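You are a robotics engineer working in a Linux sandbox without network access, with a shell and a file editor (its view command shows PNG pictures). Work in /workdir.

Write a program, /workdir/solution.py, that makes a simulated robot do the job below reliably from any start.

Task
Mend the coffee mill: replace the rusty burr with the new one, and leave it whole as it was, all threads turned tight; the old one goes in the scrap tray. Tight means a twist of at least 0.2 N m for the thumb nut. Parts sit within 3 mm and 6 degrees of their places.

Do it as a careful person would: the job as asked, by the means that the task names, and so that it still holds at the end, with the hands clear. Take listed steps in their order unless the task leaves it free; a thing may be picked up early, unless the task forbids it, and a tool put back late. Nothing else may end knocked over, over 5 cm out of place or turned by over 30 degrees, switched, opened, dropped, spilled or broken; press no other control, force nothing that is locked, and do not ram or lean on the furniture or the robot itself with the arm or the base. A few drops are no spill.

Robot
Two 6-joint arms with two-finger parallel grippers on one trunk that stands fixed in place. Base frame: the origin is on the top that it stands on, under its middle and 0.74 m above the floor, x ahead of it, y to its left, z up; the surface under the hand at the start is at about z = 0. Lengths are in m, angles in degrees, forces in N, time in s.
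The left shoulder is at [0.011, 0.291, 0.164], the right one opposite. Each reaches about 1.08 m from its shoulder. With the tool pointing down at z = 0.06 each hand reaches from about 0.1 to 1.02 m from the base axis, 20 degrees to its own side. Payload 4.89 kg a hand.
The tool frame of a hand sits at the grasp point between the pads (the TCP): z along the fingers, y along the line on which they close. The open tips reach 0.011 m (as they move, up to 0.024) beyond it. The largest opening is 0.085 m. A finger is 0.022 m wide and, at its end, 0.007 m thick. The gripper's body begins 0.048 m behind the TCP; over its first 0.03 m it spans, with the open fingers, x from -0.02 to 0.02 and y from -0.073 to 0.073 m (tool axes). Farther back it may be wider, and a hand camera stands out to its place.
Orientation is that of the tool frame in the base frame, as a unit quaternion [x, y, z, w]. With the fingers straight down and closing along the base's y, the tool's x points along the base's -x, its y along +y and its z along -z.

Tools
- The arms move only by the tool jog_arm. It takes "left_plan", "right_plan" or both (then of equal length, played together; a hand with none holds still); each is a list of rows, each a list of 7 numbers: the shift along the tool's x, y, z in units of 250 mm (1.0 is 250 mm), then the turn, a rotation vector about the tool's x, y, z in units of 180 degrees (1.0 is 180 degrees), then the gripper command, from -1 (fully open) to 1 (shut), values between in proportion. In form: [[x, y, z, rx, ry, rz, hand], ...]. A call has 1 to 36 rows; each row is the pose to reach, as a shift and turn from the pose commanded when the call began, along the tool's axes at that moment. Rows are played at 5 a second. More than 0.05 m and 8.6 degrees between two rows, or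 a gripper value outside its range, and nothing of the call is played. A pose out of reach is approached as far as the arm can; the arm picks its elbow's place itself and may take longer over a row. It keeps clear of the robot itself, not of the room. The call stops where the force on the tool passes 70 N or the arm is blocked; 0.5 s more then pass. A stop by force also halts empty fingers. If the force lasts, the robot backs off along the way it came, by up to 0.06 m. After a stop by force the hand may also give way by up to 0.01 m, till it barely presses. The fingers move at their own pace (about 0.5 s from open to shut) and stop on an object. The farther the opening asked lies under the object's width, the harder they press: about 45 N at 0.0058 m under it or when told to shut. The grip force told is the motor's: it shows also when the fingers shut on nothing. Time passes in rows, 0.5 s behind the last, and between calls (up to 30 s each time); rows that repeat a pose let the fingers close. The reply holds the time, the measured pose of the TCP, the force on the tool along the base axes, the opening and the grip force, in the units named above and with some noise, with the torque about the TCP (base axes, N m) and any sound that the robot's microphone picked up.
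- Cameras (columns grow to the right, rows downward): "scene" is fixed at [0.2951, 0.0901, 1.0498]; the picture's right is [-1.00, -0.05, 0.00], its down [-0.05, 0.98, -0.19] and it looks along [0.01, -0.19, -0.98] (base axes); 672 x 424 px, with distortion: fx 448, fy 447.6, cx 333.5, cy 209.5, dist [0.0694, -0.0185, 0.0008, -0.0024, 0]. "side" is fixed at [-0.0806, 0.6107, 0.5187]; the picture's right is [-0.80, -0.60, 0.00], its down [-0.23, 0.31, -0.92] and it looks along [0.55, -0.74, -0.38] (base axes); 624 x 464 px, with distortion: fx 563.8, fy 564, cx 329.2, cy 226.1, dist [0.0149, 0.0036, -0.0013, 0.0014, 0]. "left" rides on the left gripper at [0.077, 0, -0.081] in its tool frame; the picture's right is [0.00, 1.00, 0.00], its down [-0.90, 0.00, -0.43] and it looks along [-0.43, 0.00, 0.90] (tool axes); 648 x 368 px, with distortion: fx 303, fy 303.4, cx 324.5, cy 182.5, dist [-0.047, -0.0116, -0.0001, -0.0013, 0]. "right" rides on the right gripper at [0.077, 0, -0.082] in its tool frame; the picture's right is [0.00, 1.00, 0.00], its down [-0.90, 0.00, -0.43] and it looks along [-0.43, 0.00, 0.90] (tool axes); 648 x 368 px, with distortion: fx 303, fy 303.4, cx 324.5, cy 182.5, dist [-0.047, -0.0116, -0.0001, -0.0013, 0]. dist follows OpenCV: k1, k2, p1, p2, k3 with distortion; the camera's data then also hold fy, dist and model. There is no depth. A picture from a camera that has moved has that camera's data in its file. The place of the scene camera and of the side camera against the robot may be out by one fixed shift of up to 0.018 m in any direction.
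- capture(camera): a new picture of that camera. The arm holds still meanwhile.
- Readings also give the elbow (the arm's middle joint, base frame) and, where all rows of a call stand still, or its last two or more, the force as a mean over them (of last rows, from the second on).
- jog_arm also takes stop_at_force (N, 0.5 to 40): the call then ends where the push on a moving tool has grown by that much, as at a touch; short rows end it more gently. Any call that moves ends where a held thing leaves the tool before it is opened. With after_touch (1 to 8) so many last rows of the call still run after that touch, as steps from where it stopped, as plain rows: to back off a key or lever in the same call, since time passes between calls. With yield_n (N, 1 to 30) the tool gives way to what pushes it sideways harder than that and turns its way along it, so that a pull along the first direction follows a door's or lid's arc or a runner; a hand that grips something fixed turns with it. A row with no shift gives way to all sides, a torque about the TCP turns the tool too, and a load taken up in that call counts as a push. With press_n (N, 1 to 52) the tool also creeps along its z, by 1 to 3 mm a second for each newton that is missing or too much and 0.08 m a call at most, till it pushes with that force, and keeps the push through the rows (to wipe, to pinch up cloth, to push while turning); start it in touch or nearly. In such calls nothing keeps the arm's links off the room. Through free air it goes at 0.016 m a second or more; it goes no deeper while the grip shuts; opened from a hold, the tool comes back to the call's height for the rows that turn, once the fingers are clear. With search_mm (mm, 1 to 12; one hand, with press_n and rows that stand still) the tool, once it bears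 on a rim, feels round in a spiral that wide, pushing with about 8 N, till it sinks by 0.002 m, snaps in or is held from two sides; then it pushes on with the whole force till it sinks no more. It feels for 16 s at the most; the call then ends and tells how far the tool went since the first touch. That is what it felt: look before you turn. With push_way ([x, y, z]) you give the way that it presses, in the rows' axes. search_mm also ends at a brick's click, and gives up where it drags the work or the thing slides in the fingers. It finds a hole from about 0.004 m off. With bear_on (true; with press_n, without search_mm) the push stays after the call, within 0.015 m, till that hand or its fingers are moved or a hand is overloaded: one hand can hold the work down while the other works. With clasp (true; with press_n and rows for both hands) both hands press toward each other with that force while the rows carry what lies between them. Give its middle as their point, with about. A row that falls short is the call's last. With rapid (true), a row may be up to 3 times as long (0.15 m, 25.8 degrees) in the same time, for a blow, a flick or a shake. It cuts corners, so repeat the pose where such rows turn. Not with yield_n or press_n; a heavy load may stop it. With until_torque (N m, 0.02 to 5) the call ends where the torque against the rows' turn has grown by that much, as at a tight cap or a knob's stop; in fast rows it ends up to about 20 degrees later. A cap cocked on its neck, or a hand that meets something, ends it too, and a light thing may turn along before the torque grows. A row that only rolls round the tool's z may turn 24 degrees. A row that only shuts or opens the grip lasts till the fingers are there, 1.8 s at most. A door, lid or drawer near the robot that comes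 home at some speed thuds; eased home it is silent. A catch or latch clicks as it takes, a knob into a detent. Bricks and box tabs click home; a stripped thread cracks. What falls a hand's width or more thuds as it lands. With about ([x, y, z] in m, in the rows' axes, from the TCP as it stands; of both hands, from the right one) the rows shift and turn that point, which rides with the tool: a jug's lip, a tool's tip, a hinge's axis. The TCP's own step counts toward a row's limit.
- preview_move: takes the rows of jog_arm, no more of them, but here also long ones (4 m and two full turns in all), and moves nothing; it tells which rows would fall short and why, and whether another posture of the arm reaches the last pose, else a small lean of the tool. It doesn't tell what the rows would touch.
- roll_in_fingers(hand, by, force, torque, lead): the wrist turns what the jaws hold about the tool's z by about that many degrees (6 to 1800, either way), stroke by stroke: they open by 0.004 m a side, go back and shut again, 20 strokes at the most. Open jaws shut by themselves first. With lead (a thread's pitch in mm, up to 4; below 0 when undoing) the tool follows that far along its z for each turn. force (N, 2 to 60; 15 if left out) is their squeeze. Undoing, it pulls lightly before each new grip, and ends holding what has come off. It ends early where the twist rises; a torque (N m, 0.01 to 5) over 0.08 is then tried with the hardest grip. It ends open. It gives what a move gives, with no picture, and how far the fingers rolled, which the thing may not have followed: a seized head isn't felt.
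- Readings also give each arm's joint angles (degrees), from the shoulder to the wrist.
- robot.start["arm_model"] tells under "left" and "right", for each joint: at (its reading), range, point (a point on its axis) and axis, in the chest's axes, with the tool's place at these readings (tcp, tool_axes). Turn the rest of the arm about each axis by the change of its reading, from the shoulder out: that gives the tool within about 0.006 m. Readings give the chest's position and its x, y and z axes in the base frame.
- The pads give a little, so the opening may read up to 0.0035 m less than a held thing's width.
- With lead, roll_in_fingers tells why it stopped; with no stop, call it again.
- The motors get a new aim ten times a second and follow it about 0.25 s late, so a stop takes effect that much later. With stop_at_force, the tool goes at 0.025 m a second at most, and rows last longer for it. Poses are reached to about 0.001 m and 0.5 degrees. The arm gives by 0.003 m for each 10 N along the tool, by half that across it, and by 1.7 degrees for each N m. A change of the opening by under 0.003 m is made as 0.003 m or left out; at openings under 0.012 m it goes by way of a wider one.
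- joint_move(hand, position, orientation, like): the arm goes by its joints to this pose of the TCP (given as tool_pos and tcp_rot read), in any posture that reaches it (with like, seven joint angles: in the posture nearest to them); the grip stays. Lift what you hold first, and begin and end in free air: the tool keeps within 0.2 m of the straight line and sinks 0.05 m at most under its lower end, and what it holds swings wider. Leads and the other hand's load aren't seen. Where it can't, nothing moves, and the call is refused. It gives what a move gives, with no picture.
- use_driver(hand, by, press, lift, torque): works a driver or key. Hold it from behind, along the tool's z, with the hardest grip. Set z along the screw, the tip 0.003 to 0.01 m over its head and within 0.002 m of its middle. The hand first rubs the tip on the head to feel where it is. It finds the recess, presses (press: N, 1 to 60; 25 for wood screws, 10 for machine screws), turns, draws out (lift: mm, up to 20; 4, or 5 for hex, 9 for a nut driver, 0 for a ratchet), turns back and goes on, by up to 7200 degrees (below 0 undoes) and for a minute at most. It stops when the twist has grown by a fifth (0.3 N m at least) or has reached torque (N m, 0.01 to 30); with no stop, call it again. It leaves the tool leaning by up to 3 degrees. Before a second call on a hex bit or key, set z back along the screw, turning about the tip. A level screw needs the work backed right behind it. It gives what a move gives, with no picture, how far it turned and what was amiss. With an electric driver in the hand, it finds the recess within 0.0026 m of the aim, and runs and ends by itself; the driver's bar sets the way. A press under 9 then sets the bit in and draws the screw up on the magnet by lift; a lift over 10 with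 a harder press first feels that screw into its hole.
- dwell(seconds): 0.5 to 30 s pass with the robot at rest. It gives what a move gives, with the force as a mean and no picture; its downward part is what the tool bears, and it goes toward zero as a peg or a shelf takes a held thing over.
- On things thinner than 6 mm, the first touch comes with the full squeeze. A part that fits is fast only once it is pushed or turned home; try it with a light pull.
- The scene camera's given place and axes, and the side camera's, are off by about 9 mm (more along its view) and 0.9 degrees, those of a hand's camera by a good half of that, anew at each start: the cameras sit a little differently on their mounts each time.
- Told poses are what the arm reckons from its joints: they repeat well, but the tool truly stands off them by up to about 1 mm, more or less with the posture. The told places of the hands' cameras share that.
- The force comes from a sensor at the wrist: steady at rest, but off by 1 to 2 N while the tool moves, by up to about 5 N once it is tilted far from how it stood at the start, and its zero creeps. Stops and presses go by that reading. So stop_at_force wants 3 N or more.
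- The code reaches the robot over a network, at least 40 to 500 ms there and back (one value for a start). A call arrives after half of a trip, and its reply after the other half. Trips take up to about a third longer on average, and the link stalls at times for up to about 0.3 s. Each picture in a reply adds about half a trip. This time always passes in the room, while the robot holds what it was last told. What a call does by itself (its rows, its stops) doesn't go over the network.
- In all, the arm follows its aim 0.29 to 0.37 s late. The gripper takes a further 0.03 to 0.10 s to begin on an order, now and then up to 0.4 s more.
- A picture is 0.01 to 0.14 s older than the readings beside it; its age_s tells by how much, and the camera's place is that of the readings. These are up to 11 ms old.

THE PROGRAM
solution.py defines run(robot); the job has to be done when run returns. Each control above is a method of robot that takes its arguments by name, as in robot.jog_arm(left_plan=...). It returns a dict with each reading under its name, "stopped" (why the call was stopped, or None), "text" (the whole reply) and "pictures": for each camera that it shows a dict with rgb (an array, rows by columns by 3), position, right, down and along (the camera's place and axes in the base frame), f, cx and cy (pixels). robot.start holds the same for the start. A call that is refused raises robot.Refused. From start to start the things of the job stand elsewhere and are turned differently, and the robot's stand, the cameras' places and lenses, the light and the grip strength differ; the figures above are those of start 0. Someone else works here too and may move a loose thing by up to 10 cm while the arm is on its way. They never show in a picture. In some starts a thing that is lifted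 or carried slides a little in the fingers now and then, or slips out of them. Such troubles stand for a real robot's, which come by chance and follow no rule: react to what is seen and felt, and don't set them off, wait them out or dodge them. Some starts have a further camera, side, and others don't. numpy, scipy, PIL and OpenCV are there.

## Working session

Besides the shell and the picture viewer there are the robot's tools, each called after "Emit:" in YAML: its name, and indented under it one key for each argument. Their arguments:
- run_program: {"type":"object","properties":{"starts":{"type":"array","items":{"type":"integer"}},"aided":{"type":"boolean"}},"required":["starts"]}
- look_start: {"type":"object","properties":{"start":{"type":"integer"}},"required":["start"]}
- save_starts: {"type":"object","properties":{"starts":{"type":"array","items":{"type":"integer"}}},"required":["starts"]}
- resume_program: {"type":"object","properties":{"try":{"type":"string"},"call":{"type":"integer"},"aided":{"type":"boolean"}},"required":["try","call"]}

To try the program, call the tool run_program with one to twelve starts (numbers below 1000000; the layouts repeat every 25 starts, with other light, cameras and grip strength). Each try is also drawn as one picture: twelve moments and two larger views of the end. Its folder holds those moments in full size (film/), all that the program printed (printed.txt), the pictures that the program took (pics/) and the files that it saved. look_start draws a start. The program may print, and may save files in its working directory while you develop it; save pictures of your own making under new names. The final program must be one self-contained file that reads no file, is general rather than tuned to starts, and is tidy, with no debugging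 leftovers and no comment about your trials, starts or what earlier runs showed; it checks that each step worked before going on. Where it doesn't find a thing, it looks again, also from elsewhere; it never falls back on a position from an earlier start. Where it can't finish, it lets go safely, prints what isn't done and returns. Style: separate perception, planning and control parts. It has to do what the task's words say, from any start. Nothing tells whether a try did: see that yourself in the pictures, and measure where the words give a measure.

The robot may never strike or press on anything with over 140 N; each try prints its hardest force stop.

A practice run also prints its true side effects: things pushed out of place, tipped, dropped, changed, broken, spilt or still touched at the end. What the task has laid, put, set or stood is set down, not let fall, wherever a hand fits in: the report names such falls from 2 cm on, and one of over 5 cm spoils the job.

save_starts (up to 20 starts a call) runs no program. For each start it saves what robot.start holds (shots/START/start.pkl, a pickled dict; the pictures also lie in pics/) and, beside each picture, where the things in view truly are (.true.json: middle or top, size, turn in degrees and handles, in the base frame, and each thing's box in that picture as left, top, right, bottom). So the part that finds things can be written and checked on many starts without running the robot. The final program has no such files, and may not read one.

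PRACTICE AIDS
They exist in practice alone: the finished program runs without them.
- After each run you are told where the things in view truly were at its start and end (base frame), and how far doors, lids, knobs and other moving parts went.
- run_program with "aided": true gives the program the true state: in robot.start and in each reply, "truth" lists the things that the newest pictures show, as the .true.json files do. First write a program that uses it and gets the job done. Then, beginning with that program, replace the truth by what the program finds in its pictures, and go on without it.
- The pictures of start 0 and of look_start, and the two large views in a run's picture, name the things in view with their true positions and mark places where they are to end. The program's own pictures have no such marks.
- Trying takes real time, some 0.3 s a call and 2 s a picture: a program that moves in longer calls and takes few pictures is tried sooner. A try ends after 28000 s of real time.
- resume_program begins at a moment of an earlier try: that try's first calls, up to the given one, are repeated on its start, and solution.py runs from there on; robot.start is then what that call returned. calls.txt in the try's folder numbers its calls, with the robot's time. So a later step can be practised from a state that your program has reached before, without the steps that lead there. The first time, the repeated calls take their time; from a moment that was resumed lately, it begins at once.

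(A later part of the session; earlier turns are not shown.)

```bash
cd /workdir && ls . src dev && wc -l src/*.py && cat src/a_geometry.py
```

```text
.:
__pycache__
dev
pics
runs
shots
solution.py
src
src_v1
start0

dev:
base.py
build.sh
dbg.py
drop.py
e1.py
e2.py
e3.py
e4.py
e5.py
e6.py
e7.py
ev.py
fake.py
fc.py
lib0.py
lib1.py
mkfallen.py
mont.py
p1.py
p2.py
p3.py
rec.py
sub.py
tk.py
tp.py
tp2.py
tr.sh
tri.py

src:
a_geometry.py
b_perception.py
c_planning.py
d_control.py
e_job.py
  277 src/a_geometry.py
  541 src/b_perception.py
  427 src/c_planning.py
  123 src/d_control.py
  616 src/e_job.py
 1984 total
"""Mend the coffee mill: strip it, swap the burr, build it up again and tighten the thumb nut.

The file has five parts: geometry and the models of the things, perception, planning,
control, and the job that ties them together. Lengths are in m, angles in degrees.
"""
import itertools
from contextlib import suppress
from dataclasses import dataclass, field, replace

import cv2
import numpy as np
from scipy import ndimage
from scipy.spatial.transform import Rotation

# ======================================================================================
# Geometry and models
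# ======================================================================================

UP = np.array([0.0, 0.0, 1.0])
FINGERS_DOWN = np.diag([-1.0, 1.0, -1.0])


def unit(v):
    return v / np.maximum(np.linalg.norm(v, axis=-1, keepdims=True), 1e-12)


def ramp(values, low, high):
    return np.clip((values - low) / (high - low), 0, 1)


def wrap(angle, period=360.0):
    return (angle + period / 2) % period - period / 2


def turn(x=0.0, y=0.0, z=0.0):
    """The matrix of a rotation vector."""
    return cv2.Rodrigues(np.radians([x, y, z]))[0]


def rotation_vector(R):
    return Rotation.from_matrix(R).as_rotvec(degrees=True)


class Pose:
    """A place p and axes R; poses compose with @."""

    def __init__(self, p=(0.0, 0.0, 0.0), R=None):
        self.p = np.array(p, float)
        self.R = np.eye(3) if R is None else R

    def __matmul__(self, other):
        return Pose(self.apply(other.p), self.R @ other.R)

    def apply(self, points):
        return np.asarray(points) @ self.R.T + self.p

    def inverse(self):
        return Pose(-self.R.T @ self.p, self.R.T)

    def shifted(self, shift):
        return Pose(self.p + shift, self.R)

    def raised(self, height):
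        return self.shifted(height * UP)

    @property
    def yaw(self):
        """The turn about the vertical that is left when the tilt is taken out."""
        R = self.R
        return float(np.degrees(np.arctan2(R[1, 0] - R[0, 1], R[0, 0] + R[1, 1])))

    @property
    def tilt(self):
        return float(np.degrees(np.arccos(np.clip(self.R[2, 2], -1, 1))))


def standing(x, y, yaw=0.0, z=0.0):
    return Pose((x, y, z), turn(z=yaw))


def level(pose):
    return standing(*pose.p[:2], pose.yaw, pose.p[2])


def tool_axes(yaw, lean=0.0):
    """Fingers down, turned by yaw; a lean above 0 lifts the camera over the fingertips."""
    return turn(z=yaw) @ FINGERS_DOWN @ turn(y=lean)


def gap(a, b):
    """The level distance between two poses."""
    return float(np.linalg.norm((a.p - b.p)[:2]))


class Solid:
    """A convex piece through level polygons, lowest first, with sample points along its edges."""

    BEARINGS = np.array([(turn(z=a) @ turn(y=b))[:, 0]
                         for a in range(0, 360, 15) for b in (-60, -30, 0, 30, 60)])

    def __init__(self, material, rings):
        self.material = material
        self.corners = np.vstack(rings)
        n, bands = len(rings[0]), len(rings) - 1
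        self.normals = np.vstack([unit(np.cross(np.roll(low, -1, 0) - low, high - low))
                                  for low, high in zip(rings, rings[1:])] + [-UP, UP])
        self.bearings = np.vstack([self.normals, self.BEARINGS])
        self.extents = (self.corners @ self.bearings.T).max(axis=0)
        self.offsets = self.extents[:len(self.normals)]
        edges = []
        for (k, ring), i in itertools.product(enumerate(rings), range(n)):
            j = (i + 1) % n
            above, below = k * n + i if k < bands else -1, (k - 1) * n + i if k else -2
            edges.append((ring[i], ring[j], (above, below)))
            if k < bands:
                edges.append((ring[j], rings[k + 1][j], (above, k * n + j)))
        samples = []
        for a, b, faces in edges:
            count = int(np.clip(np.linalg.norm(b - a) / 0.003, 1, 24))
            samples += [(a + (b - a) * (k + 0.5) / count, unit(b - a), faces) for k in range(count)]
        self.points, self.tangents, self.faces = map(np.array, zip(*samples))

    def distance(self, points):
        """How far the points are from the piece, at least; below 0 inside."""
        return (points @ self.bearings.T - self.extents).max(axis=-1)

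    def outline(self, eye):
        """The edge points on the outline as seen from eye, and their anticlockwise directions."""
        facing = (self.normals @ eye > self.offsets).astype(int)
        sense = facing[self.faces[:, 0]] - facing[self.faces[:, 1]]
        return self.points[sense != 0], (self.tangents * sense[:, None])[sense != 0]

    def entry(self, eye, points, grow):
        """Where the rays from eye (0) through the points (1) enter the piece; inf for a miss."""
        rate = (points - eye) @ self.normals.T
        rate[np.abs(rate) < 1e-12] = 1e-12
        reach = (self.offsets + grow - self.normals @ eye) / rate
        first = np.where(rate < 0, reach, 0).max(axis=1)
        last = np.where(rate > 0, reach, np.inf).min(axis=1)
        return np.where(first < last, first, np.inf)


def circle(radius, z, count):
    angles = 2 * np.pi * np.arange(count) / count
    return np.stack([radius * np.cos(angles), radius * np.sin(angles), np.full(count, z)], 1)


def lathe(material, *profile, x=0.0, y=0.0, sides=32):
    """A body of revolution through (radius, height) pairs."""
    return Solid(material, [circle(r / np.cos(np.pi / sides), z, sides) + (x, y, 0)
                            for r, z in profile])


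def block(material, xs, ys, zs, top_xs=None, top_ys=None):
    """A box, or a wedge if its top has other limits."""
    def ring(across, along, z):
        (x0, x1), (y0, y1) = sorted(across), sorted(along)
        return np.array([[x0, y0, z], [x1, y0, z], [x1, y1, z], [x0, y1, z]])
    return Solid(material, [ring(xs, ys, zs[0]), ring(top_xs or xs, top_ys or ys, zs[1])])


def plate(material, *profile, longer=0.0, corner=0.002):
    """A body through (half width, height) pairs of squares or oblongs with cut corners."""
    rings = []
    for y, z in profile:
        x = y + longer
        half = np.array([[x, corner - y, z], [x, y - corner, z], [x - corner, y, z], [corner - x, y, z]])
        rings.append(np.vstack([half, half * [-1, -1, 1]]))
    return Solid(material, rings)


@dataclass(eq=False)
class Thing:
    """A model in its own frame: z up from the middle of its foot."""
    name: str
    solids: list
    marks: tuple = ()       # circles (material, radius, height) that show on its level faces
    symmetry: float = 0.01  # the least turn that leaves it looking the same
    seat: float = 0.0       # the height of its foot in the whole mill
    corners: np.ndarray = field(init=False)

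    def __post_init__(self):
        self.corners = np.vstack([solid.corners for solid in self.solids])

    @property
    def is_round(self):
        return self.symmetry < 1

    def resting(self, R, point=(0.0, 0.0, 0.0)):
        """Its pose on the table when its axes are R and this point of it is over the origin."""
        return Pose((*(-R @ point)[:2], -(self.corners @ R[2]).min()), R)


BOX_TOP = 0.086
SHAFT_TOP = 0.192
THREAD_PITCH = 0.00125
THREAD_LENGTH = 0.007
KNOB_X = 0.0835
CRANK_DROOP = 7.0
TRAY_FLOOR = 0.004


def burr_model(name, material):
    return Thing(name, [lathe(material, (0.016, 0), (0.0178, 0.009), (0.0105, 0.028))],
                 marks=((material, 0.0105, 0.028), ("hole", 0.0044, 0.028), ("hole", 0.0044, -0.0002)),
                 seat=0.090)


BOX = Thing("mill box",
            [plate("wood", (0.064, 0.002), (0.064, 0.006)),
             plate("wood", (0.055, 0.006), (0.055, 0.078)),
             plate("wood", (0.062, 0.078), (0.062, 0.0825)),
             lathe("black", (0.040, 0.084), (0.040, 0.090), (0.036, 0.096)),
             lathe("steel", (0.004, 0.090), (0.004, SHAFT_TOP), sides=16)], symmetry=90)
NEW_BURR = burr_model("new burr", "steel")
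OLD_BURR = burr_model("rusty burr", "rust")
HOPPER = Thing("hopper",
               [lathe("black", (0.028, 0), (0.028, 0.028)),
                lathe("black", (0.028, 0.028), (0.043, 0.041), (0.043, 0.052), sides=64)],
               seat=0.090)
COVER = Thing("cover",
              [lathe("brass", (0.037, 0), (0.037, 0.007)),
               lathe("brass", (0.0442, 0.008), (0.0442, 0.0092), (0.012, 0.019), sides=64),
               lathe("brass", (0.012, 0.019), (0.012, 0.033))],
              marks=(("hole", 0.0045, 0.033),), seat=0.135)
CRANK = Thing("crank",
              [lathe("steel", (0.012, 0), (0.012, 0.014)),
               block("steel", (0.010, 0.090), (-0.006, 0.006), (0.001, 0.004)),
               lathe("knob", (0.007, 0.006), (0.0131, 0.020), (0.0128, 0.0315), (0.0075, 0.036),
                     x=KNOB_X, sides=24)],
              marks=(("hole", 0.0043, 0.014),), symmetry=360, seat=0.168)
NUT = Thing("thumb nut",
            [lathe("brass", (0.0131, 0), (0.0137, 0.0008), (0.0137, 0.0134), (0.0094, 0.0182),
                   (0.0055, 0.0213), (0.002, 0.0223))],
            seat=0.182)
TRAY = Thing("scrap tray",
             [plate("red", (0.051, 0), (0.0552, 0.022), longer=0.01, corner=0.007)], symmetry=180)
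LEAFLET = Thing("leaflet",
                [block("paper", (-0.096, -0.090), (-0.21, 0.21), (0, 0.265), top_xs=(0.050, 0.056)),
                 block("paper", (-0.080, 0.097), (-0.21, 0.21), (0, 0.003))],
                symmetry=360)
ROBOT_FEET = Thing("robot's feet",
                   [lathe("black", (0.08, 0), (0.08, 0.24), x=0.011, y=y) for y in (-0.291, 0.291)]
                   + [lathe("black", (0.06, 0), (0.06, 0.14))])
STACK = (OLD_BURR, HOPPER, COVER, CRANK, NUT)

MAX_OPENING = 0.085
PAD_HALF_WIDTH = 0.011


def tip_reach(opening):
    """How far the fingertips stand beyond the TCP; they move on an arc."""
    return 0.024 - 0.0572 + np.sqrt(0.0572 ** 2 - (opening / 2 - 0.006) ** 2)


def finger_model(opening):
    """Both fingers with their links, in the tool's frame."""
    tip, half = tip_reach(opening), opening / 2
    solids = []
    for s in (-1, 1):
        solids += [block("black", (-0.0115, 0.0115), (s * half, s * (half + 0.016)),
                         (tip - 0.040, tip), top_ys=(s * half, s * (half + 0.009))),
                   block("black", (-0.018, 0.018), (s * 0.004, s * 0.075), (-0.075, tip - 0.034),
                         top_xs=(-0.014, 0.014), top_ys=(s * half, s * (half + 0.036)))]
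    return Thing("fingers", solids)


class Trouble(Exception):
    """A step cannot be done."""


class NoWay(Trouble):
    """An arm cannot get where a step needs it."""


class Setback(Trouble):
    """A step did not come off, and may be tried anew."""
```

```bash
cd /workdir && cat src/b_perception.py
```

```text
# ======================================================================================
# Perception
# ======================================================================================

# The mix of red, green and blue that is higher on a material than beside it; zeros for
# a material whose look depends on what it mirrors.
CONTRAST = {"brass": (0.2, 1.0, -1.2), "red": (1.0, -1.6, 0.0), "wood": (0.0, -1.0, 0.0),
            "knob": (0.0, -1.0, 0.0), "black": (-1.0, 0.0, 0.0), "rust": (0.0, 0.0, 0.0),
            "steel": (0.0, 0.0, 0.0), "paper": (0.0, 0.0, 1.0), "hole": (0.0, 0.0, 0.0)}


def camera_pose(picture):
    axes = np.stack([picture["right"], picture["down"], picture["along"]], axis=1)
    return Pose(picture["position"], Rotation.from_matrix(axes).as_matrix())


def sample(image, pixels):
    """The image's values at pixels, an array of any shape that ends in (column, row)."""
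    flat = pixels.reshape(-1, pixels.shape[-2], 2).astype(np.float32)
    values = cv2.remap(image, flat, None, cv2.INTER_LINEAR, borderMode=cv2.BORDER_CONSTANT)
    return values.reshape(pixels.shape[:-1] + image.shape[2:])


class View:
    """A hand camera's picture, with its colours scaled so that the table reads (1, 1, 1)."""

    def __init__(self, picture, tool, mount, opening):
        self.picture, self.tool, self.mount = picture, tool, mount
        self.load = {}
        self.fingers = finger_model(opening)
        rgb = cv2.GaussianBlur(picture["rgb"].astype(np.float32), (0, 0), 0.9) + 1
        self.colour = rgb / self.table_colour(rgb)
        self.slopes = [cv2.Sobel(self.colour, -1, dx, 1 - dx, scale=0.125) for dx in (1, 0)]

    @staticmethod
    def table_colour(rgb):
        pixels = rgb[::4, ::4].reshape(-1, 3)
        r, g, b = pixels.T
        beige = (g > 0.78 * r) & (b > 0.52 * g) & (b < 0.94 * g) & (g > 55)
        return np.median(pixels[beige] if beige.sum() > 200 else pixels, axis=0)

    @property
    def camera(self):
        return self.tool @ self.mount

    def project(self, points, camera=None):
        """Pixels of points in the base frame; far off the picture for points behind the lens."""
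        local = (camera or self.camera).inverse().apply(points)
        x, y = np.moveaxis(local[..., :2] / np.maximum(local[..., 2:], 1e-3), -1, 0)
        k1, k2, p1, p2, k3 = self.picture.get("dist", [0] * 5)
        rr = np.minimum(x * x + y * y, 2.2)
        radial = 1 + rr * (k1 + rr * (k2 + rr * k3))
        cx, cy = np.clip(x, -2, 2), np.clip(y, -2, 2)
        u = x * radial + 2 * p1 * cx * cy + p2 * (rr + 2 * cx * cx)
        v = y * radial + 2 * p2 * cx * cy + p1 * (rr + 2 * cy * cy)
        f = self.picture["f"]
        return np.stack([f * u + self.picture["cx"],
                         self.picture.get("fy", f) * v + self.picture["cy"]], axis=-1)

    def frames(self, points, margin=3):
        pixels = self.project(points)
        rows, columns = self.colour.shape[:2]
        return np.all((pixels > margin) & (pixels < [columns - 1 - margin, rows - 1 - margin]), -1)

    def sees(self, points, scene, margin=0.002):
        """Which points are in the picture and hidden neither by the fingers nor by the scene."""
        seen = self.frames(points)
        for thing, pose in [(self.fingers, self.tool), *scene.items()]:
            back = pose.inverse()
            eye = back.apply(self.camera.p)
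            for solid in thing.solids:
                seen[seen] = solid.entry(eye, back.apply(points[seen]), margin) > 1
        return seen

    def shades(self):
        """For each kind of colour, how well each pixel matches it, from 0 to 1."""
        r, g, b = np.moveaxis(self.colour, -1, 0)
        red, blue = r / g, b / g
        detail = cv2.GaussianBlur(np.abs(g - cv2.GaussianBlur(g, (0, 0), 2)), (0, 0), 2) / (g + 0.3)
        return {"busy": ramp(detail, 0.006, 0.018),
                "brass": ramp(blue, 0.68, 0.48) * ramp(red, 2.0, 1.7) * ramp(g, 0.12, 0.25),
                "wood": (ramp(red, 1.15, 1.35) * ramp(red, 2.7, 2.2) * ramp(g, 0.75, 0.55)
                         * ramp(blue, 0.3, 0.45) * ramp(r, 0.08, 0.16)),
                "red": ramp(red, 2.0, 2.6) * ramp(r, 0.2, 0.35) * ramp(blue, 0.7, 0.9),
                "rust": ramp(red, 1.4, 1.8) * ramp(blue, 0.95, 0.8) * ramp(r, 0.1, 0.2),
                "black": ramp(r, 0.45, 0.3) * ramp(r - g, 0.1, 0.05),
                "dark": ramp(g, 0.8, 0.3),
                "grey": ramp(b / r, 0.98, 1.12) * ramp(g, 0.2, 0.35),
                "paper": ramp(b / r, 1.05, 1.15) * ramp(g, 0.7, 0.95),
                "table": (ramp(np.abs(red - 1.02), 0.25, 0.12) * ramp(b / r, 0.68, 0.8)
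                          * ramp(b / r, 1.13, 1.03) * ramp(g, 0.3, 0.5))}

    def clear_pixels(self, scene):
        """A mask of the pixels that show neither the fingers nor a thing of the scene."""
        mask = np.ones(self.colour.shape[:2], np.float32)
        for thing, pose in [(self.fingers, self.tool), *scene.items()]:
            for solid in thing.solids:
                points = pose.apply(np.vstack([solid.corners, solid.points]))
                points = points[self.camera.inverse().apply(points)[:, 2] > 0.02]
                if len(points) > 2:
                    hull = cv2.convexHull(self.project(points).astype(np.int32))
                    cv2.fillConvexPoly(mask, hull, 0)
        return cv2.erode(mask, np.ones((7, 7)))

    def edge_strength(self, pixels, normals, contrast):
        """How strongly the picture changes across each edge point, at several places for each."""
        dx, dy = (sample(slope, pixels) for slope in self.slopes)
        nx, ny = normals[:, None, :1], normals[:, None, 1:]
        across, along = dx * nx + dy * ny, dx * ny - dy * nx
        mix = contrast[:, None, :]
        known = contrast.any(axis=1)[:, None]
        rise = np.where(known, -np.sum(across * mix, -1), 0.7 * np.linalg.norm(across, axis=-1))
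        skew = np.where(known, np.sum(along * mix, -1), 0.7 * np.linalg.norm(along, axis=-1))
        return np.maximum(rise, 0) ** 3 / (rise ** 2 + 4 * skew ** 2 + 1e-9)


class Outline:
    """The edge points of one thing that a view should show, given the scene around it."""

    def __init__(self, view, thing, scene):
        self.view, self.thing = view, thing
        pose = scene[thing]
        eye = pose.inverse().apply(view.camera.p)
        groups = [(solid.material, False, *solid.outline(eye)) for solid in thing.solids]
        for material, radius, z in thing.marks:
            ring = circle(radius, z + 1e-4, 32)
            groups.append((material, True, ring, unit(np.cross(UP, ring))))
        materials, is_mark = (np.array([g[k] for g in groups for _ in g[2]]) for k in (0, 1))
        points, tangents = (np.vstack([g[k] for g in groups]) for k in (2, 3))
        outward = unit(np.cross(points - eye, tangents)) * ~is_mark[:, None]
        beside = pose.apply(points + 0.0007 * outward)
        keep = np.ones(len(points), bool)

        def hide_behind(other):
            back = scene[other].inverse()
            for solid in other.solids:
                depth = solid.entry(back.apply(view.camera.p), back.apply(beside[keep]), 0.0)
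                alike = (materials[keep] == solid.material) & ~is_mark[keep]
                keep[keep] = np.where(alike, np.isinf(depth), depth > 0.995)

        hide_behind(thing)
        self.whole = keep.sum()
        keep &= view.sees(beside, {})
        for other in scene.keys() - {thing}:
            hide_behind(other)
        self.points, self.tangents = points[keep], tangents[keep]
        self.contrast = np.array([CONTRAST[m] for m in materials[keep]]).reshape(-1, 3)

    def trace(self, pose, camera=None):
        """The points' pixels and the outward normals there."""
        pixels = self.view.project(pose.apply(self.points), camera)
        ahead = self.view.project(pose.apply(self.points + 1e-4 * self.tangents), camera)
        return pixels, unit(ahead - pixels) @ [[0, 1], [-1, 0]]

    def match(self, pose, reach):
        """The picture's edges within reach pixels: their pixels, normals and sureness (0 to 1)."""
        pixels, normals = self.trace(pose)
        steps = np.arange(-reach - 1, reach + 1.1, 0.5)
        strength = self.view.edge_strength(pixels[:, None] + steps[:, None] * normals[:, None],
                                           normals, self.contrast)
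        before, here, after = strength[:, :-2], strength[:, 1:-1], strength[:, 2:]
        peaks = here * (here >= before) * (here >= after)
        best = np.argmax(peaks * np.exp(-0.5 * (steps[1:-1] / reach) ** 2), axis=1)
        a, b, c, peak = (v[np.arange(len(best)), best] for v in (before, here, after, peaks))
        offset = steps[best + 1] + np.clip(0.25 * (c - a) / (2 * b - a - c + 1e-9), -0.25, 0.25)
        return pixels + offset[:, None] * normals, normals, ramp(peak, 0.008, 0.04)

    def agreement(self, pose, shifts):
        """For each shift of the pose, how many points lie on an edge of the picture."""
        if not len(self.points):
            return np.zeros(len(shifts))
        pixels = self.view.project(pose.apply(self.points)[:, None] + shifts)
        strength = self.view.edge_strength(pixels, self.trace(pose)[1], self.contrast)
        return np.tanh(strength / 0.06).sum(axis=0)


@dataclass
class Fit:
    values: np.ndarray
    poses: dict
    hits: dict      # per outline, how many of its points lie on an edge of the picture

    def support(self, *things):
        """The share of the points in view that lie on an edge."""
        outlines = [o for o in self.hits if o.thing in (things or self.poses)]
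        return sum(self.hits[o] for o in outlines) / max(sum(len(o.points) for o in outlines), 25)

    def confirmed(self):
        """The share of the whole outline that shows in each of two views at least."""
        return sorted([0.0, 0.0] + [hits / o.whole for o, hits in self.hits.items()])[-2]


def fit_edges(views, arrange, spread, scene=None, reach=5.0, remount=None):
    """Adjust some values until the outlines of the things lie on the edges of the pictures.

    arrange(values) gives the things' poses and remount(values), if given, the camera's place
    on the tool. The values begin at 0, and spread says how far from that each may well be.
    """
    spread = np.array(spread, float)
    values = np.zeros(len(spread))

    def misses(trial):
        poses, mount = arrange(trial), remount(trial) if remount else None
        return np.concatenate([[]] + [
            np.sum((o.view.project(poses[o.thing].apply(o.points), mount and o.view.tool @ mount)
                    - edges) * normals, axis=1) for o, (edges, normals, _) in zip(outlines, matches)])

    for stage, radius in enumerate(np.geomspace(reach, 1.5, 6)):
        poses = arrange(values)
        if stage % 3 == 0:
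            outlines = [Outline(view, thing, {**(scene or {}), **poses})
                        for view in views for thing in poses]
            outlines = [o for o in outlines if len(o.points)]
        matches = [o.match(poses[o.thing], radius) for o in outlines]
        sure = np.concatenate([[]] + [m[2] for m in matches])
        miss = misses(values)
        slopes = np.stack([(misses(values + 0.01 * step) - miss) / 0.01
                           for step in np.diag(spread)], axis=1)
        change = np.zeros(len(spread))
        for _ in range(3):
            weights = 0.3 * sure / (1 + ((miss + slopes @ change) / (0.4 * radius)) ** 2)
            change = np.linalg.solve(slopes.T * weights @ slopes + np.eye(len(spread)),
                                     -slopes.T @ (weights * miss) - values / spread)
        values = values + change * spread
        for view in views if remount else ():
            view.mount = remount(values)
    hits = sure * (np.abs(misses(values)) < 1.3)
    parts = np.split(hits, np.cumsum([len(o.points) for o in outlines]))
    return Fit(values, arrange(values), {o: part.sum() for o, part in zip(outlines, parts)})


def moved(poses, x, y, z=0.0, yaw=0.0):
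    """The poses after one shift and one turn about the first of them."""
    first = next(iter(poses.values())).p
    move = standing(first[0] + x, first[1] + y, yaw, z) @ standing(-first[0], -first[1])
    return {thing: move @ pose for thing, pose in poses.items()}


def rank_guesses(views, guesses, scene, reach):
    """Shift each guess (poses of things) by up to reach to where it fits best; the best first."""
    place = next(iter(guesses[0].values()))
    step = min(np.linalg.norm(v.camera.p - place.p) / v.picture["f"] for v in views) * 1.6
    steps = np.arange(-np.ceil(reach / step), np.ceil(reach / step) + 1) * step
    shifts = np.array([(x, y, 0) for x in steps for y in steps])
    options = []
    for poses in guesses:
        outlines = [Outline(v, thing, {**scene, **poses}) for v in views for thing in poses]
        scores = sum(o.agreement(poses[o.thing], shifts) for o in outlines)
        count = sum(len(o.points) for o in outlines)
        options.append((scores.max() / (count + 20), moved(poses, *shifts[scores.argmax()])))
    return [poses for _, poses in sorted(options, key=lambda option: -option[0])]


def settle(views, poses, scene, reach=0.008, yaws=(0.0,), heights=(0.0,)):
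    """Fit things that stand together, from a guess that is good to within reach.

    yaws and heights are the changes of the guess's turn and height to try.
    """
    guesses = [moved(poses, 0, 0, z, yaw) for z in heights for yaw in yaws]
    guess = rank_guesses(views, guesses, scene, reach)[0]
    spread = (0.005, 0.005, 0.005 if len(heights) > 1 else 1e-6,
              1e-3 if next(iter(poses)).is_round else 5.0)
    return fit_edges(views, lambda values: moved(guess, *values), spread, scene)


def band(inner, outer, z):
    return np.vstack([circle(radius, z, 48) for radius in np.linspace(inner, outer, 5)])


def strip(x, ys, z):
    return np.linspace((x, ys[0], z), (x, ys[1], z), 80)


# What each thing looks like from above: (shade, whether it is wanted there, level points).
PATTERNS = {
    BOX: [("wood", True, band(0.047, 0.058, 0.084)), ("table", False, band(0.0, 0.058, 0.084)),
          ("grey", False, band(0.02, 0.058, 0.084)), ("wood", False, band(0.10, 0.11, 0.05))],
    COVER: [("brass", True, band(0.02, 0.04, 0.011)), ("brass", False, band(0.052, 0.06, 0.009))],
    HOPPER: [("black", True, band(0.024, 0.04, 0.05)), ("black", False, band(0.055, 0.065, 0.04))],
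    CRANK: [("wood", True, band(0.0, 0.009, 0.028) + (KNOB_X, 0, 0)),
            ("wood", False, band(0.022, 0.028, 0.025) + (KNOB_X, 0, 0)),
            ("grey", True, np.linspace((-0.01, 0, 0.006), (0.06, 0, 0.006), 30)),
            ("dark", True, band(0.0, 0.002, 0.014))],
    NUT: [("brass", True, band(0.0, 0.011, 0.012)), ("brass", False, band(0.022, 0.028, 0.012))],
    NEW_BURR: [("dark", True, band(0.0, 0.002, 0.028)), ("grey", True, band(0.006, 0.009, 0.028)),
               ("grey", False, band(0.018, 0.03, 0.015)), ("table", True, band(0.028, 0.04, 0.01))],
    OLD_BURR: [("rust", True, band(0.007, 0.014, 0.02)), ("rust", False, band(0.027, 0.033, 0.012))],
    TRAY: [("red", True, band(0.0, 0.05, 0.02)), ("red", False, band(0.09, 0.1, 0.02))],
    LEAFLET: [("paper", True, strip(-0.090, (-0.205, 0.205), 0.011)),
              ("paper", False, strip(-0.112, (-0.205, 0.205), 0.0)),
              ("table", False, strip(-0.086, (0.16, 0.20), 0.018)),
              ("table", False, strip(-0.086, (-0.16, -0.20), 0.018)),
              ("paper", False, strip(-0.092, (0.225, 0.26), 0.007)),
              ("paper", False, strip(-0.092, (-0.225, -0.26), 0.007))],
}

# What a part looks like however it lies: a patch of one of some shades round a point of it,
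# with a radius that the patch fills and one that it does not reach.
PATCHES = {NUT: (["brass"], (0, 0, 0.010), 0.009, 0.021),
           CRANK: (["wood"], (KNOB_X, 0, 0.022), 0.009, 0.024),
           COVER: (["brass"], (0, 0, 0.012), 0.025, 0.054),
           HOPPER: (["black"], (0, 0, 0.032), 0.032, 0.058),
           OLD_BURR: (["rust"], (0, 0, 0.015), 0.012, 0.026),
           NEW_BURR: (["busy", "grey"], (0, 0, 0.015), 0.013, 0.026)}


class TableMap:
    """Views laid over a grid on the table, to look for a thing by its pattern of colours."""

    def __init__(self, views, scene, cell, middle=(0.4, 0.0), reach=(0.5, 0.7)):
        self.cell = cell
        xs, ys = (np.arange(m - r, m + r, cell) for m, r in zip(middle, reach))
        self.grid = np.stack(np.meshgrid(xs, ys, [0.0]), axis=-1)[:, :, 0]
        self.views = [(view, view.shades(), view.clear_pixels(scene)) for view in views]

    def layer(self, shade, z):
        """At height z over each cell: the sum of a shade over the views, and their number."""
        return sum(sample(np.dstack([shades[shade] * clear, clear]), view.project(self.grid + z * UP))
                   for view, shades, clear in self.views)

    def mean_over(self, layer, points):
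        cells = np.round(points[:, :2] / self.cell).astype(int)
        half = np.abs(cells).max(axis=0)
        kernel = np.zeros(2 * half[::-1] + 1, np.float32)
        np.add.at(kernel, tuple((cells + half).T[::-1]), 1 / len(cells))
        return np.moveaxis(cv2.filter2D(layer, -1, kernel, borderType=cv2.BORDER_CONSTANT), -1, 0)

    def candidates(self, pattern, yaws=(0,)):
        """The best places for a pattern, each as its score and a pose."""
        layers = [self.layer(shade, points[0, 2]) for shade, _, points in pattern]
        best, best_yaw = np.zeros((2, *self.grid.shape[:2]))
        enough = 0.7 * min(len(self.views), 3)
        for yaw in yaws:
            score = 1.0
            for layer, (_, wanted, points) in zip(layers, pattern):
                total, seen = self.mean_over(layer, points @ turn(z=yaw).T)
                score = score * np.clip(total / np.maximum(seen + 0.1, enough) if wanted
                                        else 1 - (total + 0.05) / (seen + 0.1), 0, 1)
            best_yaw[score > best] = yaw
            best = np.maximum(best, score)
        peaks = np.argwhere((best > 0.06) & (best == ndimage.maximum_filter(best, 15)))
        peaks = sorted(map(tuple, peaks), key=lambda cell: -best[cell])[:4]
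        return [(best[cell], standing(*self.grid[cell][:2], best_yaw[cell])) for cell in peaks]


def search(views, group, scene):
    """Look anywhere on the table for things that stand together; give their fit, or None.

    group holds their poses relative to the first one, and scene what else is known.
    """
    first = next(iter(group))
    pattern = list(PATTERNS[first])
    if first is BOX and COVER in group:
        pattern += [(shade, wanted, points + COVER.seat * UP)
                    for shade, wanted, points in PATTERNS[COVER]]
    coarse = {CRANK: range(0, 360, 6), LEAFLET: range(-60, 61, 2)}.get(first, (0,))
    fine = {BOX: range(-45, 45, 9), TRAY: range(-90, 90, 10)}.get(first, (0,))
    cell = 0.002 if first in (NEW_BURR, OLD_BURR, NUT, CRANK) else 0.005
    masks = {thing: pose for thing, pose in scene.items() if thing is not TRAY}
    best, best_merit = None, 0.0
    for score, pose in TableMap(views, masks, cell).candidates(pattern, coarse):
        shown = max(view.sees(pose.apply(pattern[0][2]), masks).mean() for view in views)
        if score > best_merit and shown > 0.35:
            poses = {thing: pose @ place for thing, place in group.items()}
            fit = settle(views, poses, scene, 3 * cell, fine)
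            if fit.support() > 0.3 and score * fit.support() > best_merit:
                best, best_merit = fit, score * fit.support()
    return best


def fit_fallen(views, thing, scene, place):
    """Fit a part that lies any way up near a place on a level surface, maybe propped on a rim."""
    middle, reach = Pose(PATCHES[thing][1]), 0.012
    if thing.is_round:
        turns = [turn(z=yaw) @ turn(y=tilt) for tilt in np.linspace(0, 180, 9)
                 for yaw in (range(0, 360, 20) if 0 < tilt < 180 else (0,))]
    else:
        turns = [turn(z=yaw) @ turn(x=roll) for roll in (0, -95, 95) for yaw in range(0, 360, 5)]
    guesses = [{thing: place @ thing.resting(R, middle.p)} for R in turns]

    def afloat(pose):
        return pose.apply(thing.corners)[:, 2].min() - place.p[2]

    def refine(pose, propped=False):
        def arrange(v):
            new = (pose @ middle @ Pose(R=turn(*v[3:])) @ middle.inverse()).shifted(v[:3])
            return {thing: new if propped else new.raised(-afloat(new))}
        spread = (0.005, 0.005, 0.005, 10, 10, 1e-3 if thing.is_round else 5)
        return fit_edges(views, arrange, spread, scene, 6.0)

    def merit(fit):
        return fit.support() - min(40 * abs(afloat(fit.poses[thing])), 0.12)

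    fits = [refine(guess[thing], True) for guess in rank_guesses(views, guesses, scene, reach)[:6]]
    fits += [refine(fit.poses[thing]) for fit in fits]
    best = max(fits, key=merit).poses[thing]
    return max(refine(best), refine(best, True), key=merit)


class Observer:
    """Keeps the poses of the things up to date from the views it is given."""

    SURE, FAIR, LIKELY = 0.7, 0.58, 0.45

    def __init__(self):
        self.world = {}
        self.stack = list(STACK)

    def company(self, thing):
        """The things that go wherever this one goes, the one that bears them first."""
        return [BOX, *self.stack] if thing is BOX or thing in self.stack else [thing]

    def around(self, views, things):
        return {t: pose for t, pose in {**self.world, **views[-1].load}.items() if t not in things}

    def find(self, views, thing, least=LIKELY):
        """Look for an upright thing where it was, then anywhere; tell whether it was found."""
        company = self.company(thing)
        lead = company[0]
        before = {t: self.world.get(t, Pose(t.seat * UP * (t is not lead))) for t in company}
        rigid = {t: pose for t, pose in before.items() if t is lead or t is not CRANK}
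        fit = settle(views, rigid, self.around(views, rigid)) if lead in self.world else None
        if not fit or fit.support() < self.SURE:
            group = {t: before[lead].inverse() @ pose for t, pose in rigid.items()}
            other = search(views, group, self.around(views, company))
            if other and (not fit or other.support() > fit.support() + 0.15):
                fit = other
        if not fit or fit.support() < least:
            return False
        yaw = wrap(fit.poses[lead].yaw - before[lead].yaw, lead.symmetry)
        self.world.update(moved(before, *(fit.poses[lead].p - before[lead].p), yaw))
        return thing is not CRANK or lead is CRANK or self.find_crank_on_shaft(views)

    def refresh(self, view, but=()):
        """Follow whatever else stands in plain view."""
        for thing, pose in list(self.world.items()):
            if thing not in but and thing not in self.stack and pose.tilt < 1:
                top = pose.apply(thing.corners * [1, 1, 0] + thing.corners.mean(axis=0) * UP)
                if view.sees(top, self.around([view], [TRAY, *self.company(thing)])).mean() > 0.8:
                    self.find([view], thing, self.FAIR)

    def likely_places(self, views, thing, scene):
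        """Places on the table and on the box where something like the part shows, best first."""
        shades, _, inner, outer = PATCHES[thing]
        on_shaft = {t: scene[t] for t in self.stack}
        places = []
        for floor, area in ((0.0, TableMap(views, scene, 0.003)),
                            (BOX_TOP, TableMap(views, on_shaft, 0.003, scene[BOX].p, (0.11, 0.11)))):
            z = floor + 0.7 * outer
            for shade in shades:
                pattern = [(shade, True, band(0, inner, z)),
                           (shade, False, band(outer, outer + 0.008, z))]
                places += [(score, place.raised(floor)) for score, place in area.candidates(pattern)]
        return [place for score, place in sorted(places, key=lambda p: -p[0])[:5] if score > 0.15]

    def find_fallen(self, views, thing):
        """Look for a part that may lie any way up; tell whether two views agree on it."""
        scene, fits = {**self.around(views, [thing, TRAY]), ROBOT_FEET: Pose()}, []
        for place in self.likely_places(views, thing, scene):
            fits.append(fit_fallen(views, thing, scene, place))
            if fits[-1].confirmed() > self.SURE:
                break
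        if not any(fit.confirmed() > self.LIKELY for fit in fits):
            return False
        pose = max(fits, key=Fit.confirmed).poses[thing]
        self.world[thing] = level(pose) if pose.tilt < 8 else pose
        return True

    def find_on_shaft(self, views, thing):
        """Tell whether a dropped part has fallen on to the shaft, and note it there."""
        if not self.find(views, BOX):
            return False
        seated = self.world[BOX].raised(thing.seat + THREAD_LENGTH * (thing is NUT))
        if thing is CRANK:
            found = self.find_crank_on_shaft(views, 0.5)
        else:
            fit = settle(views, {thing: seated}, self.around(views, [thing]), 0.002)
            found = fit.support() > self.LIKELY and gap(fit.poses[thing], seated) < 0.003
            if found:
                self.world[thing] = seated
        if found:
            self.stack.append(thing)
        return found

    def find_crank_on_shaft(self, views, least=0.35):
        """Measure which way the crank points; without the nut it droops on the shaft."""
        droop = 0.0 if NUT in self.stack else CRANK_DROOP
        seated = self.world[BOX] @ Pose((CRANK.seat + 0.0002 * droop) * UP, turn(y=droop))
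        fit = settle(views, {CRANK: seated}, self.around(views, [CRANK]), 0.003, range(0, 360, 4))
        knob = fit.poses[CRANK].apply([KNOB_X, 0, 0]) - seated.p
        yaw = np.degrees(np.arctan2(knob[1], knob[0])) - seated.yaw
        if fit.support() > least:
            self.world.update(moved({CRANK: seated}, 0, 0, 0, yaw))
        return fit.support() > least

    def sight_mill(self, view):
        """The mill as a camera sees it whose place on the tool is not known well; or None."""
        body = {t: self.world[t] for t in (BOX, HOPPER, COVER, NUT)}
        fit = settle([view], body, {}, 0.025, heights=np.linspace(-0.016, 0.016, 5))
        return fit.poses[BOX] if fit.support() > 0.5 else None

    def calibrate(self, views, sightings):
        """The camera's true place on the tool, from views of the whole mill; or None."""
        mount = views[0].mount
        rows = [np.hstack([np.eye(3)[:, :2], -view.camera.R]) for view in views]
        rows.append(np.hstack([np.zeros((3, 2)), 0.1 * np.eye(3)]))
        x, y, *shift = np.linalg.lstsq(np.vstack(rows), np.ravel([a.p for a in sightings] + [0 * UP]),
                                       rcond=None)[0]
        mill = {t: standing(x, y, sightings[-1].yaw, t.seat) for t in (BOX, *self.stack)}
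        self.world.update(mill)
        for view in views:
            view.mount = mount @ Pose(shift)
        if not self.find_crank_on_shaft(views[:2]):
            return None

        def arrange(values):
            crank = moved({CRANK: self.world[CRANK]}, 0, 0, 0, values[3])
            return moved({**mill, **crank}, values[0], values[1], 0, values[2])

        fit = fit_edges(views, arrange, [0.005, 0.005, 3, 3, 0.005, 0.005, 0.005, 0.4, 0.4, 0.4],
                        remount=lambda values: mount @ Pose(shift + values[4:7], turn(*values[7:])))
        self.world.update(fit.poses)
        return views[0].mount if fit.support(BOX, COVER) > 0.75 else None

    def find_load(self, view):
        """The pose of the held part in the tool's frame, or None if it does not show well."""
        (thing, pose), = view.load.items()
        hold, pads = view.tool.inverse() @ pose, Pose(0.017 * UP)
        sag = 4.0 if thing in (CRANK, COVER, HOPPER) else 0.7

        def fit_from(x, z):
            def arrange(v):
                slip = Pose(v[:3] + (x, 0, z), turn(*v[3:]))
                return {thing: view.tool @ pads @ slip @ pads.inverse() @ hold}
            return fit_edges([view], arrange, (0.002, 0.0005, 0.001, 0.5, sag, 1), self.world, 8.0)

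        fit = fit_from(0, 0)
        if fit.support() < self.FAIR:
            starts = itertools.product((-0.004, 0, 0.004), (0, 0.004))
            fit = max((fit_from(*start) for start in starts), key=Fit.support)
        return view.tool.inverse() @ fit.poses[thing] if fit.support() > self.FAIR else None
```

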